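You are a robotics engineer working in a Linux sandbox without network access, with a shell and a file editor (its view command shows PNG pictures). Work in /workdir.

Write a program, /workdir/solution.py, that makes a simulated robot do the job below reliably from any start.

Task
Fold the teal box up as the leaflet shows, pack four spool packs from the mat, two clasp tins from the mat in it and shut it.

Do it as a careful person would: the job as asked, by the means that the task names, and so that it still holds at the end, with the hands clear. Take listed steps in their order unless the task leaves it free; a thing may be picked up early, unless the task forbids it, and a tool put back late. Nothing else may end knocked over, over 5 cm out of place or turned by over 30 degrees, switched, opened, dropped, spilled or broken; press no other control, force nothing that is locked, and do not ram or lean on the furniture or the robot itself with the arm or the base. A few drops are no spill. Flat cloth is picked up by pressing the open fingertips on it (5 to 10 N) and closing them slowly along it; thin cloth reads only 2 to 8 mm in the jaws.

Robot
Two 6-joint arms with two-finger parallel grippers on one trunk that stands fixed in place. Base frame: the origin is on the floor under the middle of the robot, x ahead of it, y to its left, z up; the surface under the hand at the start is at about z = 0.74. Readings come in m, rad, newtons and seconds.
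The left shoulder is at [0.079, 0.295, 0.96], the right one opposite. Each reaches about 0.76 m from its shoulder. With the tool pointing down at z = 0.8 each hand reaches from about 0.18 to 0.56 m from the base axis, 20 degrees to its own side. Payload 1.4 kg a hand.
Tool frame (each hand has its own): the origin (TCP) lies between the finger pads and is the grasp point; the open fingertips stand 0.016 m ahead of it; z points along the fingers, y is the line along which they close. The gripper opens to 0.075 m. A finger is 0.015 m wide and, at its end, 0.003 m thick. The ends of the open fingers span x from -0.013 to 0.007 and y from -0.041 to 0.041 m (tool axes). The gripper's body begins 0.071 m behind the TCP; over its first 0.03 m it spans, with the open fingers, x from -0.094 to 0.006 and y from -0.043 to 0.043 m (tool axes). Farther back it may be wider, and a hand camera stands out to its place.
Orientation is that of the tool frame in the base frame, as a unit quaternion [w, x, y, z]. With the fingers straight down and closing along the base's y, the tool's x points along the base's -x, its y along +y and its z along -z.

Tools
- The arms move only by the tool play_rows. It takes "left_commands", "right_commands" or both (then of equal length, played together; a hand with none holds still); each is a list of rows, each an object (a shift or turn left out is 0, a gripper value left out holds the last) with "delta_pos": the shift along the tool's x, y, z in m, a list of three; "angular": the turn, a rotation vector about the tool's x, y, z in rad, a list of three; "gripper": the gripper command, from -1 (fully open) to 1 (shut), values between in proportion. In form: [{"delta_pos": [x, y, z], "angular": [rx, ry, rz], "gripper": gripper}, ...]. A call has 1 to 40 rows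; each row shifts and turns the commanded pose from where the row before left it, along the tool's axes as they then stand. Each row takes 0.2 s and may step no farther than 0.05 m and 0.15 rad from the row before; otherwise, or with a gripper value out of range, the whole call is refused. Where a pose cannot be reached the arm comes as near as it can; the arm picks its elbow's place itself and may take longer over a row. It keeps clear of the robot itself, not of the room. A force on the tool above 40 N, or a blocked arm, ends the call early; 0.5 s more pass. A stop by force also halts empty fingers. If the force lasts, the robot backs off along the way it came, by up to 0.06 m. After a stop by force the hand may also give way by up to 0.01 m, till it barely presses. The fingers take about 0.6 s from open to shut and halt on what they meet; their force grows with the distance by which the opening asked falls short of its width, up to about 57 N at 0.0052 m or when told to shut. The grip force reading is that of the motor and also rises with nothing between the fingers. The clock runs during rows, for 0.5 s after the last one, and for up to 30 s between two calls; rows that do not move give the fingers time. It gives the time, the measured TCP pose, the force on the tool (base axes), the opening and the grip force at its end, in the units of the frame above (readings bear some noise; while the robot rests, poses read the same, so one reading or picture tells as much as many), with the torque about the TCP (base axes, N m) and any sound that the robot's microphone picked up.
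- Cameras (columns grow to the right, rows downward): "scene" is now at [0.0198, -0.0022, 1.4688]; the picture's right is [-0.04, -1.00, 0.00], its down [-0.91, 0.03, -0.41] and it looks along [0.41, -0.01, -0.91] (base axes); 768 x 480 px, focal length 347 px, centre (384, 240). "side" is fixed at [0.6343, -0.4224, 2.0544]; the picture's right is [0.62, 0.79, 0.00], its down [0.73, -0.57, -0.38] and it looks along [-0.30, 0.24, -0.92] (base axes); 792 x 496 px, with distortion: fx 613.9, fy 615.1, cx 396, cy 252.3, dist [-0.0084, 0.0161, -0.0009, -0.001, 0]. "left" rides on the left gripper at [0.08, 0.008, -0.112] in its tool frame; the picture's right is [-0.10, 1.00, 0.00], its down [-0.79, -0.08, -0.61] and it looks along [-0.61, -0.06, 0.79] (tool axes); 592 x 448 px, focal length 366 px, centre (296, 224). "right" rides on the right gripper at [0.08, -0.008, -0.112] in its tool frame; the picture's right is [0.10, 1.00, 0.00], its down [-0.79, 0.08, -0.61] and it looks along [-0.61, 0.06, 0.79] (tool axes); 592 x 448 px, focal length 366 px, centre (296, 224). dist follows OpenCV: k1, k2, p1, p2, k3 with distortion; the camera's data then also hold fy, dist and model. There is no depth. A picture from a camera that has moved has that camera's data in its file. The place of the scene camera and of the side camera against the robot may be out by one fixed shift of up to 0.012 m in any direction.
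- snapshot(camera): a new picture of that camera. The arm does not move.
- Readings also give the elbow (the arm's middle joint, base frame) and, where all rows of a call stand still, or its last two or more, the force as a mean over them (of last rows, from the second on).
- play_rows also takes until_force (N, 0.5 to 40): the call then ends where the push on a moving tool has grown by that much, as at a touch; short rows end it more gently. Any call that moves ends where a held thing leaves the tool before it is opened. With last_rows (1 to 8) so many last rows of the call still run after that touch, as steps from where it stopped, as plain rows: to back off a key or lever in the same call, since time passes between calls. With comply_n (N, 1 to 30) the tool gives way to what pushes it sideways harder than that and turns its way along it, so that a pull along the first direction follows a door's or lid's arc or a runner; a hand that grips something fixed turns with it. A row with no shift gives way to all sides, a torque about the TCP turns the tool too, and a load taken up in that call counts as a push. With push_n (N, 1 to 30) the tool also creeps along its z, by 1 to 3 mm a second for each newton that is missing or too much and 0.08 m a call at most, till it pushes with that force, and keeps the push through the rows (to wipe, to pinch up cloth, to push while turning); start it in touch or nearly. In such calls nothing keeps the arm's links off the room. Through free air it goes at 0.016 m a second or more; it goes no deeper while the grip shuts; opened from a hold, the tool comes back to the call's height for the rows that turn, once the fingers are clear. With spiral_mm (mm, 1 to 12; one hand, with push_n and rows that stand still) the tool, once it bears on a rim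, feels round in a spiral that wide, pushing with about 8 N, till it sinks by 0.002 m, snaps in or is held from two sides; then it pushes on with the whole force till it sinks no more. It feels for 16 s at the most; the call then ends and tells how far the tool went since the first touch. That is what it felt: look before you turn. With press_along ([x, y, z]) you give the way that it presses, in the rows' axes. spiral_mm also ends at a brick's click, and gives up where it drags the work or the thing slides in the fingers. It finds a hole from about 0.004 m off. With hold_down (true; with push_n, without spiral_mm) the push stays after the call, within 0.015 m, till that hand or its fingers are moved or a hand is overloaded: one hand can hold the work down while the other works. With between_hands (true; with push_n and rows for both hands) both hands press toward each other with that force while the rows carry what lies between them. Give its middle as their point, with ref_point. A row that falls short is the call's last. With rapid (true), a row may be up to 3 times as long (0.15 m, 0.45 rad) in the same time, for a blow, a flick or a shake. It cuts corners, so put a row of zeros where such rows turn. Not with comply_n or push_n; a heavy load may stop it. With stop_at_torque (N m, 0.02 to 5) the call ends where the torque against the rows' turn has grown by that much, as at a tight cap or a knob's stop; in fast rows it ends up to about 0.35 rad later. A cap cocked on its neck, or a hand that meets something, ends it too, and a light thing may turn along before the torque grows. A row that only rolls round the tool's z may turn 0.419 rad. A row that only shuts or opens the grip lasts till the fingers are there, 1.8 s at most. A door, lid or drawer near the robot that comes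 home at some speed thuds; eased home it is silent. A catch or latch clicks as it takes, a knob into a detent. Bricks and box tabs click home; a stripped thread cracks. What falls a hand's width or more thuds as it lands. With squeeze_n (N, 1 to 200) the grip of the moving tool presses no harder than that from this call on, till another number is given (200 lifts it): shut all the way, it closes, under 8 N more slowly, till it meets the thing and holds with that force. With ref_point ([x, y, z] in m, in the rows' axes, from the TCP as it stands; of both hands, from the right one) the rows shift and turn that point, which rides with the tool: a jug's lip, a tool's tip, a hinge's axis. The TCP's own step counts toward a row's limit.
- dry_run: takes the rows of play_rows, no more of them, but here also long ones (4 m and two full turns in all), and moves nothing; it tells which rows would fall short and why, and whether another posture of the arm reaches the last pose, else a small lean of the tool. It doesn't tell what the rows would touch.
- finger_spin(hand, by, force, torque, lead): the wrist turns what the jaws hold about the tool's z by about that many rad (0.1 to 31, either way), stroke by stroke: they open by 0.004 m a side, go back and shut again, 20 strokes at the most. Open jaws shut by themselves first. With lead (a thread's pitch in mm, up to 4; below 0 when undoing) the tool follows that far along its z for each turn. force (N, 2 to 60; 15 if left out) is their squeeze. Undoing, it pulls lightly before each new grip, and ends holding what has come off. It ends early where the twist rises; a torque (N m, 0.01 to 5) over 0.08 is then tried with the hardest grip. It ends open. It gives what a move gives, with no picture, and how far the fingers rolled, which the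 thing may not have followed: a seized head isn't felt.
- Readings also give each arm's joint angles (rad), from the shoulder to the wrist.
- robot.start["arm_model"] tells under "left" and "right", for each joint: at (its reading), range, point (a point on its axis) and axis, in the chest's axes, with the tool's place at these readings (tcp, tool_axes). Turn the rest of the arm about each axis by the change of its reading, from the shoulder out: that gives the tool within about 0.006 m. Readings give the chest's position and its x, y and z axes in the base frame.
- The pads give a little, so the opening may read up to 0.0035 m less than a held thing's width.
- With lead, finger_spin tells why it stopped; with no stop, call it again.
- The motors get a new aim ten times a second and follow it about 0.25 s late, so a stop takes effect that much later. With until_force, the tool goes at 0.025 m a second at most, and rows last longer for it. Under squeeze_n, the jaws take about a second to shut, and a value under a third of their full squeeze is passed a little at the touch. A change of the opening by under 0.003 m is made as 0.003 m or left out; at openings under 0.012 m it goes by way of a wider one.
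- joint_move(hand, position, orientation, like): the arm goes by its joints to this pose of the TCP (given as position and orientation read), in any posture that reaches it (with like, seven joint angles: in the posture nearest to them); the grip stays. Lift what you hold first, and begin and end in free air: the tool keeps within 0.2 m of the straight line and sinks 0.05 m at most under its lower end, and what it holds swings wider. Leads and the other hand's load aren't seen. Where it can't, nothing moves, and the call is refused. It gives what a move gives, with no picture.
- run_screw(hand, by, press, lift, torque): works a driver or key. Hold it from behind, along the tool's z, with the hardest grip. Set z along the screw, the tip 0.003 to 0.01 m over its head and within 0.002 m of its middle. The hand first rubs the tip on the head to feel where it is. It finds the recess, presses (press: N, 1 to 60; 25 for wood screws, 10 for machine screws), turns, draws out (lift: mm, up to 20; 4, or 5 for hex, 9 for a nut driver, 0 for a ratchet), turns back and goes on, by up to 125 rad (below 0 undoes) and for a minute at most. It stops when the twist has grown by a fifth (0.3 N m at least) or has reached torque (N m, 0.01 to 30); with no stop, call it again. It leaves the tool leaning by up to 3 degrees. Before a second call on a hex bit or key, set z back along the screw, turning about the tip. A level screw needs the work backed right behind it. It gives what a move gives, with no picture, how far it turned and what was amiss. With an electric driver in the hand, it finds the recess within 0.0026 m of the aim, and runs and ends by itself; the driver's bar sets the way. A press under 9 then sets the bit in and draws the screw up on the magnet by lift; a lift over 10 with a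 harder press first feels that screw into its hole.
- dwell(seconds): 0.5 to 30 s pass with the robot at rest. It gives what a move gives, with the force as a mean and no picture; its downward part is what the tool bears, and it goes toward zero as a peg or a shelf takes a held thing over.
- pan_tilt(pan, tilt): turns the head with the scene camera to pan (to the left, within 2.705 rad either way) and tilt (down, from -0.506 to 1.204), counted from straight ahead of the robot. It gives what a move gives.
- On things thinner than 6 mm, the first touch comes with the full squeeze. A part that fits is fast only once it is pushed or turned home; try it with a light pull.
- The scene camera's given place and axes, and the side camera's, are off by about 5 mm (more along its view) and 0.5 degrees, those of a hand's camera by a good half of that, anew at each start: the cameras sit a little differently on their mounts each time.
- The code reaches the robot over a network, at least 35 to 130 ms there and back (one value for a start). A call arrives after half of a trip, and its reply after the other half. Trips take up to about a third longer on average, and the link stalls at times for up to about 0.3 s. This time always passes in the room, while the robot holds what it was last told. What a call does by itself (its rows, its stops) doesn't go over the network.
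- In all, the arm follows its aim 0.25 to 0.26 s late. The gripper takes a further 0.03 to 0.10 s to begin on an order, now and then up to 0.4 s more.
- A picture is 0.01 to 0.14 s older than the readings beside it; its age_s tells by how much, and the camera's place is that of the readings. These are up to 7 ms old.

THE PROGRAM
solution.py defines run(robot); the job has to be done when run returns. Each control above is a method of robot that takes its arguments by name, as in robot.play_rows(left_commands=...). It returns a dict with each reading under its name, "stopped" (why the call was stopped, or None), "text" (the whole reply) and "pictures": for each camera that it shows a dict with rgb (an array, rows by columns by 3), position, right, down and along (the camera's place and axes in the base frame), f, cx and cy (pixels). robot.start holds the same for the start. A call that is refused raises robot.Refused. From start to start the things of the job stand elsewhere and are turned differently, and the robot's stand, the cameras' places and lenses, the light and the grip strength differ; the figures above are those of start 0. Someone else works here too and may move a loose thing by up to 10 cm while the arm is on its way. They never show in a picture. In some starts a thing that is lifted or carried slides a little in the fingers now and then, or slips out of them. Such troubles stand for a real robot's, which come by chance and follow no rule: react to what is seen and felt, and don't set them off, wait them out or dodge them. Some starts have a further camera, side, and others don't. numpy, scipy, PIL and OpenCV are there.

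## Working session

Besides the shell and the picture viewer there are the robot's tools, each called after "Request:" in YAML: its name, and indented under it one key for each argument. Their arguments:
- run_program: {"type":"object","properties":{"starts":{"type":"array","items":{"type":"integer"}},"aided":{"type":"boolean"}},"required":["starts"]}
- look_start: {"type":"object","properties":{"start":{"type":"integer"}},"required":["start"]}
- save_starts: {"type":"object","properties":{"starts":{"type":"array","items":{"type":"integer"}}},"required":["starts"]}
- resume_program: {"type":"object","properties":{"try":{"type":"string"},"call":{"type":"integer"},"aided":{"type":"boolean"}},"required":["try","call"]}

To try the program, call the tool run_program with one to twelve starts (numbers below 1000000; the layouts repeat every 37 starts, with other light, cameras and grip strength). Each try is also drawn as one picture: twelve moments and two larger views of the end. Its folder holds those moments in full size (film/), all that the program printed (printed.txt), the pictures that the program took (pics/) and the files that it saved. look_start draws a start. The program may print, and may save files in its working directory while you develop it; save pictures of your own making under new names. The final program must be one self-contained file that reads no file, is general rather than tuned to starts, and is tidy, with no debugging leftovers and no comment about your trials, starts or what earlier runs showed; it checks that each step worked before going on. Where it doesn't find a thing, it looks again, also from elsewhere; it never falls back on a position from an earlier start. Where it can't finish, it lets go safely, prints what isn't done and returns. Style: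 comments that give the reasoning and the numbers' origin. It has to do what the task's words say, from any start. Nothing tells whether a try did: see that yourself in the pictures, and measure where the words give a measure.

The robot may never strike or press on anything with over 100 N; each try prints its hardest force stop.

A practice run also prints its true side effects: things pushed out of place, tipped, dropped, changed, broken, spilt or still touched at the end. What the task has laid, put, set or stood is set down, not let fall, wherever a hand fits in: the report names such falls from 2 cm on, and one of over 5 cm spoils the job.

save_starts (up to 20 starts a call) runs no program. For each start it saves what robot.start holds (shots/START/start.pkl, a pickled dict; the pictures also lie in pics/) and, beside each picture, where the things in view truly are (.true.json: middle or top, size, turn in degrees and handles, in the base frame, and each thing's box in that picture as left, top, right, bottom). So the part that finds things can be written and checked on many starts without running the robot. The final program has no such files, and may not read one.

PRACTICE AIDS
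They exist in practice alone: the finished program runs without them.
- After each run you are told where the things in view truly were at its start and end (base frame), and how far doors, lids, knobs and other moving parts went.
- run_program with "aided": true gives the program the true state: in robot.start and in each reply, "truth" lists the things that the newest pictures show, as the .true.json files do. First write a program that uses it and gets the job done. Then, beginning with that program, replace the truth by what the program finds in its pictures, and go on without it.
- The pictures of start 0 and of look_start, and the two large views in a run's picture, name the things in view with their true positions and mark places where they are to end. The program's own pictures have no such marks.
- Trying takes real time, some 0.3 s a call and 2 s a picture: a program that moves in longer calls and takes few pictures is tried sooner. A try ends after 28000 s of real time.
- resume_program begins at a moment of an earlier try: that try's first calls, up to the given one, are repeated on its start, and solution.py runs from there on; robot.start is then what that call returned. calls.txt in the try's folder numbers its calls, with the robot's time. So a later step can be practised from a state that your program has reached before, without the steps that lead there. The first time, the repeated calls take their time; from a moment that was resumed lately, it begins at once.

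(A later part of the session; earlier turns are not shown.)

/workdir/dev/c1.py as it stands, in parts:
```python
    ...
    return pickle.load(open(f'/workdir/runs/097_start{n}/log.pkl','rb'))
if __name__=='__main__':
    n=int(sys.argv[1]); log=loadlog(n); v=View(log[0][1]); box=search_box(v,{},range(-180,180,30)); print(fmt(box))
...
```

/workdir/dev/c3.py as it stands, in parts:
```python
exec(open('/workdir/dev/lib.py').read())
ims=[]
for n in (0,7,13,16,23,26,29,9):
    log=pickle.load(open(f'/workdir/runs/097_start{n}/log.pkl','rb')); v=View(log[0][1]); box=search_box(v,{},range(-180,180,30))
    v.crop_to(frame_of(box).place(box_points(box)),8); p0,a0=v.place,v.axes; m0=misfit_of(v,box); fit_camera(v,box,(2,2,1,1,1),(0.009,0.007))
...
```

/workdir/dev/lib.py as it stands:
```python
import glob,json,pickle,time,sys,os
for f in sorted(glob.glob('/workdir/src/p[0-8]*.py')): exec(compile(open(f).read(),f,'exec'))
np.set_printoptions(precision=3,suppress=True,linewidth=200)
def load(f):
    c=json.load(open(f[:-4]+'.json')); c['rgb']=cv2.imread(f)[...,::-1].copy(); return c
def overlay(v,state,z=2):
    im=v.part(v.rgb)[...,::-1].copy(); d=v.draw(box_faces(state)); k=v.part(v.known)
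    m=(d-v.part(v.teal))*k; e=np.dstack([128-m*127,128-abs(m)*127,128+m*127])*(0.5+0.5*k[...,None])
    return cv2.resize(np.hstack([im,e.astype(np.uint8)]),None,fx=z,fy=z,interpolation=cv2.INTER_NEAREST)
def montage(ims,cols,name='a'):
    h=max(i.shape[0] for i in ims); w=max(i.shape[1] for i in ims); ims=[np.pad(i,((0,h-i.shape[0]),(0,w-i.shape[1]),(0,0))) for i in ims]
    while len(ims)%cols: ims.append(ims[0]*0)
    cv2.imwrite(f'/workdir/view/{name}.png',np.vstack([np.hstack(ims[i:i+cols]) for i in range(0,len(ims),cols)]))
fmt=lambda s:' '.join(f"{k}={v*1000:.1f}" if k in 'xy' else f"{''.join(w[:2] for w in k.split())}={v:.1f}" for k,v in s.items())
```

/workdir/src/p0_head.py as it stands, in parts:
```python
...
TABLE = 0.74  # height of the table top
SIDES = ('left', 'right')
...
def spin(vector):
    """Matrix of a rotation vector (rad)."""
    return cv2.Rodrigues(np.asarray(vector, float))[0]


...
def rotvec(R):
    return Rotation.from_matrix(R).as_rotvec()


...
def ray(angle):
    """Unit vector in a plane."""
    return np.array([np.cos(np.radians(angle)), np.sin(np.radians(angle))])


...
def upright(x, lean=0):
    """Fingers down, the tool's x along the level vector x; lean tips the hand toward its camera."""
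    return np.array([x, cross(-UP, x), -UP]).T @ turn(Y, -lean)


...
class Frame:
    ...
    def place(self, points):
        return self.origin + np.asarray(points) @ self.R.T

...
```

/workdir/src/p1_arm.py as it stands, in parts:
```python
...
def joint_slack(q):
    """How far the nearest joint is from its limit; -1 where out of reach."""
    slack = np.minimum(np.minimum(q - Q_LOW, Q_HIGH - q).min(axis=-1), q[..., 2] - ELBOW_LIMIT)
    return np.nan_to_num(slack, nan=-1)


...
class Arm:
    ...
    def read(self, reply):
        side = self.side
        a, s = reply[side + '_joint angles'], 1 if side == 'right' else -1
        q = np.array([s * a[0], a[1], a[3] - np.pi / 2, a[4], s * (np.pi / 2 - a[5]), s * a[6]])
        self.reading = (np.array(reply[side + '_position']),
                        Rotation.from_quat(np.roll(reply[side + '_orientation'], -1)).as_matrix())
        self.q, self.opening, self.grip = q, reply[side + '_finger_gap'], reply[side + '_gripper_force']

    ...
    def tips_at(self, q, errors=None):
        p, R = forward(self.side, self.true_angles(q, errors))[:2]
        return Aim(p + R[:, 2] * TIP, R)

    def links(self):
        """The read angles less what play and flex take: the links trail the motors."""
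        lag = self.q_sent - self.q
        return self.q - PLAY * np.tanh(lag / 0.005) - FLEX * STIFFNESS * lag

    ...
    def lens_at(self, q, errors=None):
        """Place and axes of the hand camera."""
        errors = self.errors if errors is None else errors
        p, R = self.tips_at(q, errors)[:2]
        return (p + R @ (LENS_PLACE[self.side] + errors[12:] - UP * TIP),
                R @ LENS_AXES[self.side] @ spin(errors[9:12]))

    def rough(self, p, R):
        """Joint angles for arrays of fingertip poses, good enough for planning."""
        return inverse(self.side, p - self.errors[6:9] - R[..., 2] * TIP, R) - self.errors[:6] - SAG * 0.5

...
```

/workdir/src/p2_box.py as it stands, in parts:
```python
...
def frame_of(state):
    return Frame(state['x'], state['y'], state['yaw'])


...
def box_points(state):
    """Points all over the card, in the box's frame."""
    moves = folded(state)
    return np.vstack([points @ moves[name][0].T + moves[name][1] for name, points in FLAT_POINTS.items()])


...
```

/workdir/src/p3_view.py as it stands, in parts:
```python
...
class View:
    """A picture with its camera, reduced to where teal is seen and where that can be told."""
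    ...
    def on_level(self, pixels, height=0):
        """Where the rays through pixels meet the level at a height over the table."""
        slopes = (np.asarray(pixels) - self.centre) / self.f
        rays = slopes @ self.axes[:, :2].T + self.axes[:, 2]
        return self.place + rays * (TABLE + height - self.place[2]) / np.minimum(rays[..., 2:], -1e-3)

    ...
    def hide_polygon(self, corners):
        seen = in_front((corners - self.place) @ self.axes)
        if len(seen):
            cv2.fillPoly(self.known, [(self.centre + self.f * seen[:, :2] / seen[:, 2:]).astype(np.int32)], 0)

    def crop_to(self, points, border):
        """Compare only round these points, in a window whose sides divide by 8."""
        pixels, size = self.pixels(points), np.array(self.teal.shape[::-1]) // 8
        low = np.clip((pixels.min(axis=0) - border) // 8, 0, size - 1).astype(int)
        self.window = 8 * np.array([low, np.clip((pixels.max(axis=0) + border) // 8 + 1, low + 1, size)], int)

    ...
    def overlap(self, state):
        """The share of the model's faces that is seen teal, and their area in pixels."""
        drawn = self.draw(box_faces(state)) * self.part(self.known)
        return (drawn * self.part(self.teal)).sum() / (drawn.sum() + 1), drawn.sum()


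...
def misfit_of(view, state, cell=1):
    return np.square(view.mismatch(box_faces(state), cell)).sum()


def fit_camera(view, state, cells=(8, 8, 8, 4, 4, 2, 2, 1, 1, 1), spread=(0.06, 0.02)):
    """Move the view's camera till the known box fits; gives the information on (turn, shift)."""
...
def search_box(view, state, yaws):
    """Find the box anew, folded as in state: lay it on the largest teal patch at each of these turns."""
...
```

View /workdir/view/a.png

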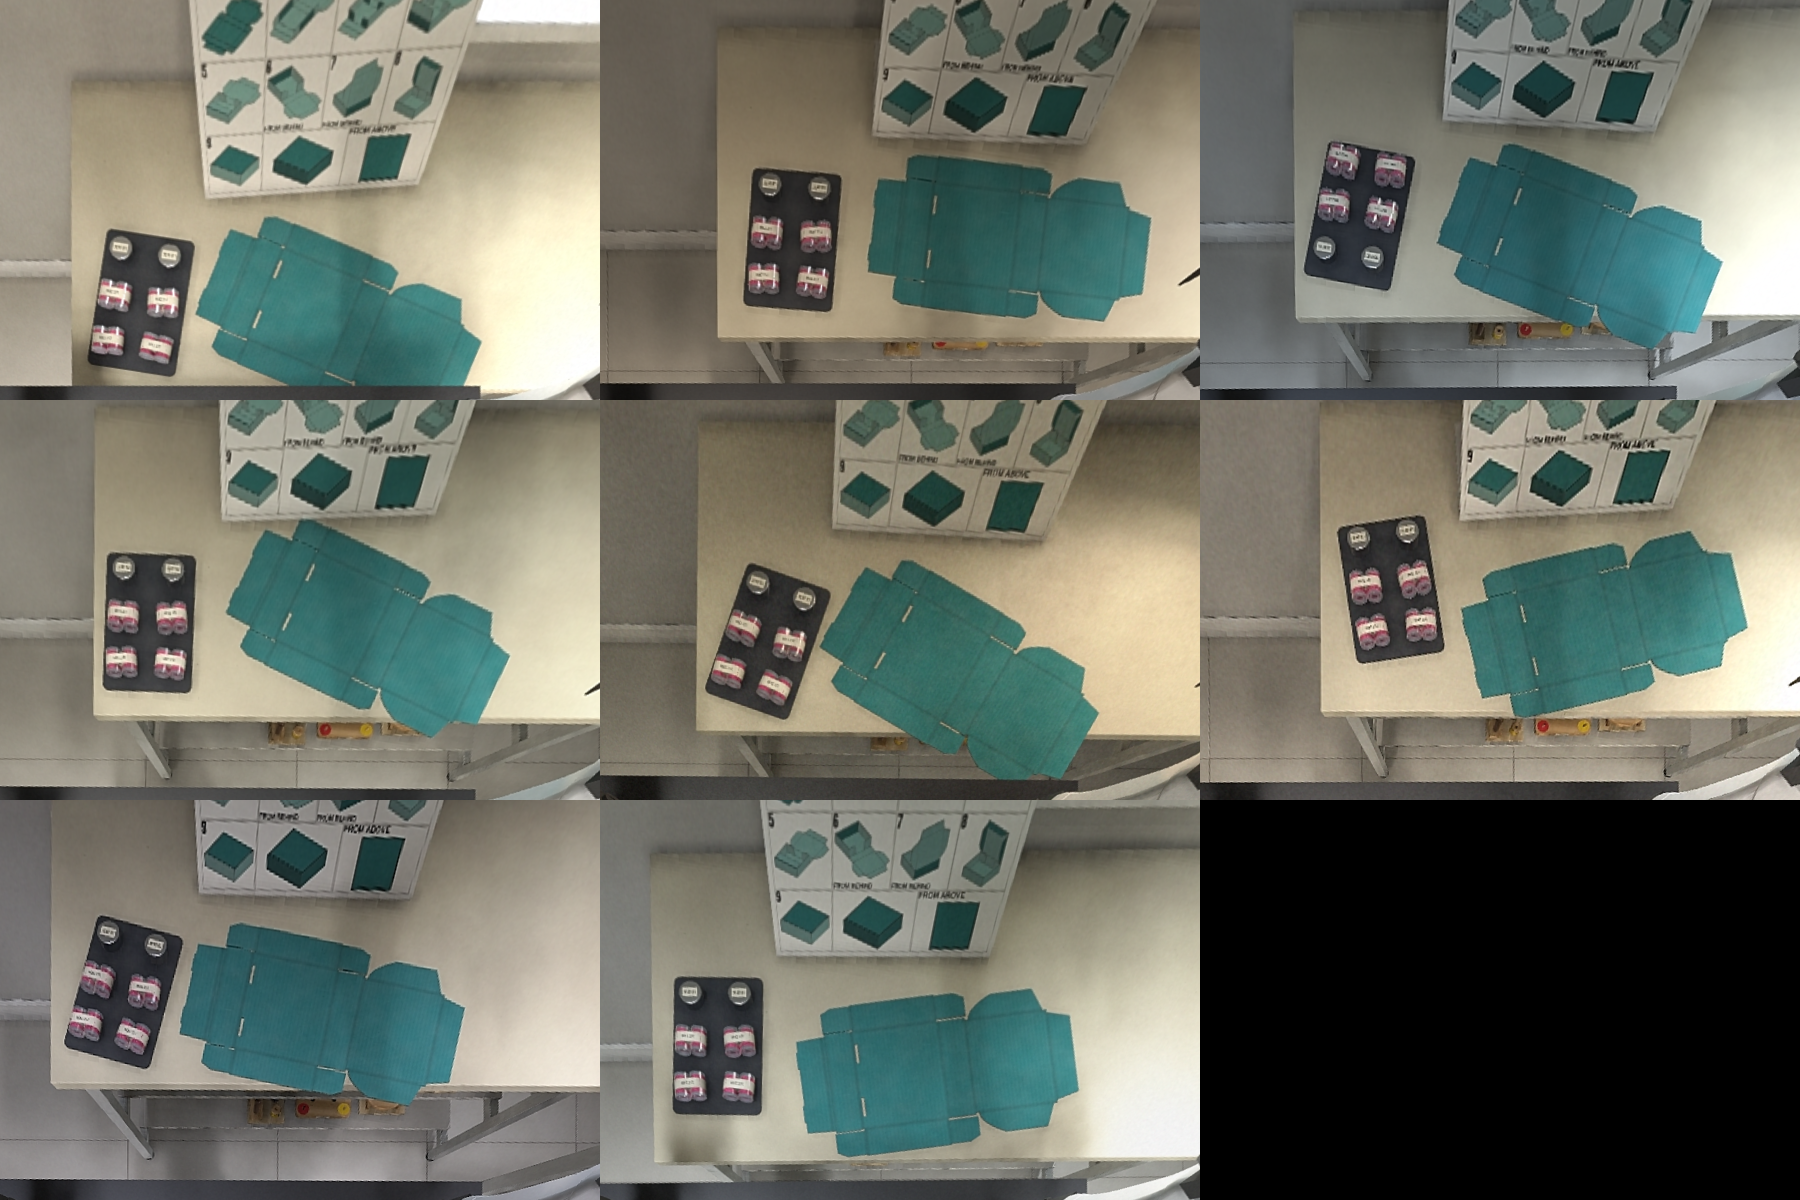

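```bash
cd /workdir; cat > dev/c4.py <<'E'
exec(open('/workdir/dev/lib.py').read())
class FA(Arm):
    def __init__(s,side): s.side=side; s.errors=np.zeros(15)
ERROR_SPREAD=np.repeat([0.06,0.02,0.012,0.005],[6,3,3,3])
def hide_fingers(view,arm,q,gap):
    p,R=arm.tips_at(q)[:2]
    for s in (-1,1):
        y=gap/2
        view.hide_polygon(p+np.array([(0.012,s*(y-0.006),0.006),(0.012,s*(y+0.012),0.006),(0.012,s*(y+0.045),-0.075),(0.012,s*(y-0.006),-0.075)])@R.T)
    view.known[int(len(view.known)*0.74):]=0
def sight(arm,q,gap,pic,box,leaf,cells):
    view=View(pic,*arm.lens_at(q),shrink=2); hide_fingers(view,arm,q,gap); view.hide_polygon(leaf)
    view.crop_to(frame_of(box).place(box_points(box)),40)
    info=fit_camera(view,box,cells)
    floor=np.diag(np.repeat([0.002,0.0006],3)**2)
    return dict(q=q,view=view,W=np.linalg.cholesky(np.linalg.inv(np.linalg.inv(info)+floor)).T,mis=misfit_of(view,box),ov=view.overlap(box))
def res1(arm,s,e):
    p,A=arm.lens_at(s['q'],e); return s['W']@np.r_[rotvec(A.T@s['view'].axes),s['view'].place-p]
def solve(arm,S):
    def f(e):
        r=np.array([res1(arm,s,e) for s in S]); n=np.linalg.norm(r,axis=1,keepdims=True)
        return np.r_[(r/(1+(n/6)**2)**0.35).ravel(),e/ERROR_SPREAD]
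    return least_squares(f,arm.errors,x_scale=ERROR_SPREAD,max_nfev=15).x
def survey(v,box):
    k,lab,stats,cen=cv2.connectedComponentsWithStats((v.teal>0.5).astype(np.uint8)); big=1+stats[1:,4].argmax()
    B=sorted([v.on_level(np.argwhere(lab==j)[:,::-1]) for j in range(1,k) if j!=big and stats[j,4]>40],key=lambda b:b[:,0].min())[:3]; B=np.vstack(B)
    x=B[:,0].min()-0.033; y0,y1=B[:,1].min()-0.06,B[:,1].max()+0.09
    return np.array([(x,y0,TABLE+0.012),(x,y1,TABLE+0.012),(x+0.05,y1,TABLE+0.4),(x+0.05,y0,TABLE+0.4)])
def do(n,show=False):
    log=pickle.load(open(f'/workdir/runs/097_start{n}/log.pkl','rb')); v=View(log[0][1]); box=search_box(v,{},range(-180,180,30)); leaf=survey(v,box); ims=[]; out={}
    for side in SIDES:
        t=time.time(); arm=FA(side); E=[e for e in log[1:] if e[0]==side]; S=[]; D=[]
        for _,k,q,qs,op,pic in E:
            arm.q,arm.q_sent=q,qs; D.append((arm.links(),op,pic)); S.append(sight(arm,*D[-1],box,leaf,(8,8,8,8,4,4,2) if len(S)<4 else (8,4,4,2))); arm.errors=solve(arm,S)
        e1=arm.errors.copy(); S=[sight(arm,*d,box,leaf,(4,2,2,1,1)) for d in D]; arm.errors=solve(arm,S); out[side]=arm.errors
        ea,eb=solve(arm,S[::2]),solve(arm,S[1::2]); rg=np.random.default_rng(0); dd=[]
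        for _ in range(200):
            p=np.array([rg.uniform(.28,.56),box['y']+rg.uniform(-.2,.1)+(0.15 if side=='left' else 0),TABLE]); q=arm.rough(p,spin(np.r_[rg.uniform(-.5,.5,2),0])@upright(-np.r_[ray(rg.uniform(-100,100)),0]))
            if joint_slack(q)>0: dd.append(np.r_[arm.tips_at(q,ea).p-arm.tips_at(q,eb).p,arm.tips_at(q,e1).p-arm.tips_at(q).p])
        print(n,side[0],np.degrees(arm.errors[:6]).round(1),(arm.errors[6:9]*1e3).round(0),np.degrees(arm.errors[9:12]).round(1),(arm.errors[12:]*1e3).round(1),'half',(np.sqrt(np.mean(np.square(dd),0))*1e3).round(1),'%.0fs'%(time.time()-t))
        print('    chi',[int(np.linalg.norm(res1(arm,s,arm.errors))+.5) for s in S],'mis',[int(s['mis']) for s in S])
        for s in S: s['view'].window=np.array([[0,0],[296,224]]); ims.append(overlay(s['view'],box,1)[:170,296:])
    if show: montage(ims,6)
    return box,out
if __name__=='__main__':
    for n in sys.argv[1:]: do(int(n),True)
E
python3 dev/c4.py 9 16
```

```text
9 l [ 1.1 -0.7  0.1 -0.5 -2.  -5.7] [-2. -3.  2.] [-0.1  0.2 -0.2] [-2.3  0.6  0.3] half [0.5 0.8 0.9 0.2 0.2 0.8] 8s
    chi [3, 3, 3, 4, 3, 3, 4, 4, 1, 3, 2, 2, 3, 4] mis [51, 4, 16, 14, 8, 42, 44, 94, 21, 32, 4, 27, 33, 102]
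9 r [ 0.7 -1.5  0.4 -6.3  0.3 -2.8] [-21. -10.   2.] [-0.6  0.2  0.2] [ 0.2 -3.4  0.6] half [1.  0.4 1.  0.3 0.2 0.5] 8s
    chi [6, 4, 2, 5, 5, 2, 2, 2, 3, 3, 2, 3, 2, 5] mis [19, 59, 9, 7, 17, 0, 9, 45, 3, 9, 10, 9, 52, 1]
16 l [-0.1 -1.4  0.1 -0.4  0.3  1.2] [-11.  12.  -3.] [0.1 0.1 0.3] [ 2.2 -1.7 -2.5] half [2.3 1.8 1.4 0.6 1.1 1.4] 9s
    chi [3, 4, 4, 6, 4, 6, 8, 5, 3, 3, 4, 4, 4, 6] mis [24, 88, 66, 2, 3, 13, 3, 172, 1, 113, 2, 5, 50, 31]
16 r [-0.3 -1.4  1.3  1.1 -0.4  1.1] [-0. 13. -0.] [-0.3 -0.   0.1] [ 0.5 -2.1 -3.5] half [1.1 0.6 0.8 0.7 0.5 1.4] 10s
    chi [6, 6, 5, 6, 4, 5, 7, 4, 5, 4, 9, 3, 2, 3] mis [49, 96, 4, 9, 4, 4, 172, 60, 181, 3, 8, 83, 3, 4]
```

View /workdir/view/a.png

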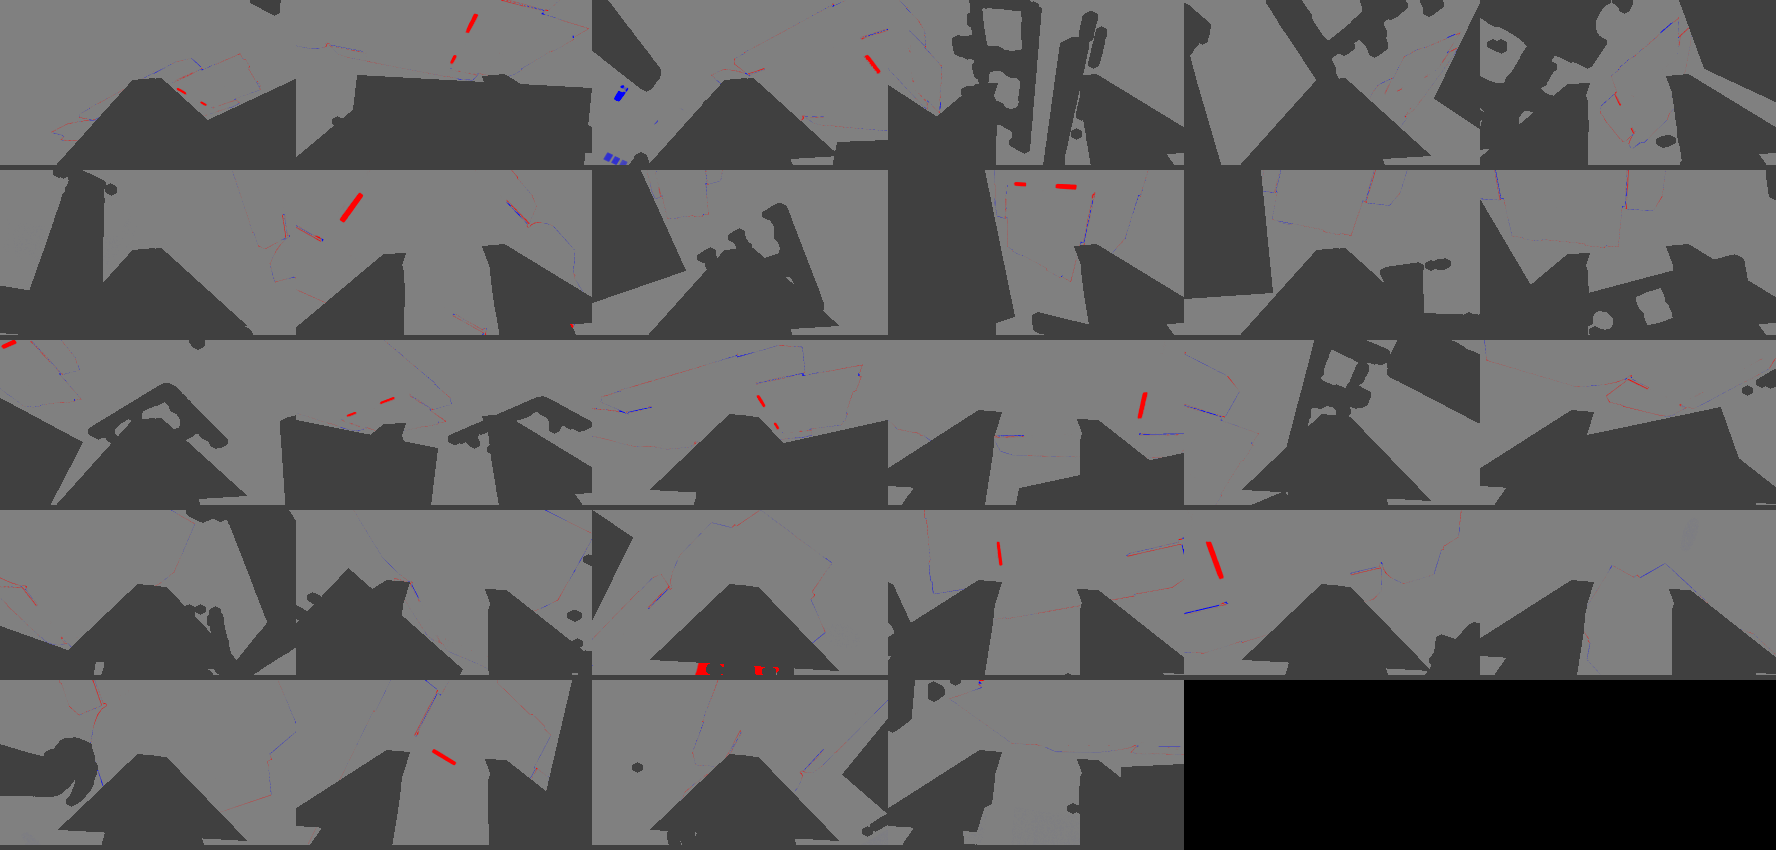

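```bash
cd /workdir; python3 dev/c4.py 0 7 13 > /tmp/w/a.txt & python3 dev/c4.py 23 26 29 > /tmp/w/b.txt; wait; cat /tmp/w/a.txt /tmp/w/b.txt | cut -c1-150 | sed 's/mis.*//'
```

```text
0 l [ 0.3 -1.1  0.6  0.3 -0.3  2.5] [-4.  3. -1.] [-0.  -0.2 -0. ] [-1.2 -0.7 -4.2] half [2.  1.3 0.9 0.3 0.3 0.8] 12s
    chi [5, 5, 4, 6, 18, 2, 4, 2, 4, 3, 2, 5, 8, 6] 
0 r [-0.5 -0.9  0.5 -4.8  0.3  2.2] [-25.   6.   4.] [-0.1  0.3  0.3] [ 2.1 -0.5 -4.9] half [1.3 1.7 1.9 0.8 1.  1.7] 13s
    chi [6, 2, 5, 5, 5, 3, 5, 4, 3, 6, 7, 5, 5, 5] 
7 l [ 0.3 -1.2  0.7  2.2 -2.   4.7] [10. 14. -2.] [-0.3  0.   0.2] [ 3.1  0.2 -5. ] half [0.9 0.7 0.2 0.4 1.2 1.4] 11s
    chi [4, 5, 4, 3, 4, 3, 4, 4, 4, 9, 5, 4, 3, 5] 
7 r [-0.1 -1.6  0.7  2.3 -0.1 -0.4] [11. 13. -3.] [-0.5  0.2  0.3] [ 2.9 -3.4 -0.1] half [0.6 0.5 0.7 0.4 0.7 0.5] 12s
    chi [5, 2, 5, 6, 2, 5, 5, 3, 6, 2, 4, 5, 3, 6] 
13 l [-0.2 -2.  -0.1  0.7  3.7  3.2] [-15.  -1.  -6.] [-0.1  0.1  0.3] [ 0.5 -2.  -3.9] half [1.9 2.7 2.7 0.3 0.2 0.7] 11s
    chi [3, 6, 3, 3, 4, 1, 2, 2, 5, 5, 5, 3, 4, 1] 
13 r [ 0.5 -1.1 -0.1 -3.5  1.   5.7] [-26.   3.  -1.] [-0.2 -0.   0.3] [ 0.1 -1.2 -0.7] half [1.1 0.7 0.6 0.6 0.4 1.2] 12s
    chi [4, 5, 2, 4, 2, 3, 3, 3, 12, 4, 3, 6, 5, 5] 
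23 l [-0.9 -0.4 -0.8  4.   1.4  0.4] [25. 10. -3.] [-0.2  0.1  0.1] [ 3.5 -0.4  1.9] half [1.8 1.7 1.  0.4 0.6 0.3] 15s
    chi [4, 1, 12, 2, 8, 7, 7, 6, 5, 4, 3, 4, 4, 5] 
23 r [-0.3 -1.6  0.1 -0.2 -1.8  1.4] [ 3. 12. -3.] [-0.3 -0.2  0. ] [ 2.2 -1.7 -0.9] half [0.8 1.  1.5 0.2 0.4 1.1] 13s
    chi [8, 3, 4, 7, 5, 7, 3, 6, 9, 1, 3, 5, 5, 3] 
26 l [ 0.2 -1.4 -0.  -0.8  0.7  0. ] [-7.  5. -3.] [ 0.1  0.1 -0.1] [ 3.1  3.5 -5.1] half [2.1 1.2 1.  0.6 0.5 1. ] 12s
    chi [3, 3, 5, 5, 7, 5, 5, 6, 3, 4, 3, 8, 3, 3] 
26 r [ 0.2 -1.3  0.6  0.1 -1.2  2.8] [4. 7. 0.] [-0.3 -0.1  0.1] [-1.1  0.3  2.2] half [0.8 1.3 0.7 0.3 0.4 0.6] 12s
    chi [8, 2, 3, 3, 3, 3, 4, 3, 5, 5, 3, 4, 4, 5] 
29 l [ 0.2 -1.3  0.1 -1.3 -0.3  0.2] [-1. -1. -2.] [0.1 0.1 0. ] [ 1.8  1.2 -6.5] half [1.8 0.7 2.5 0.2 1.2 1.7] 11s
    chi [4, 5, 4, 5, 4, 3, 2, 3, 3, 2, 6, 5, 10, 4] 
29 r [-0.7 -1.6  0.2 -1.4  0.9 -0. ] [-4.  2. -3.] [-0.4 -0.   0. ] [-4.7 -0.6  0.8] half [1.1 1.1 1.  0.5 0.4 1.2] 12s
    chi [7, 3, 4, 3, 5, 6, 5, 2, 4, 4, 5, 3, 3, 5] 
```

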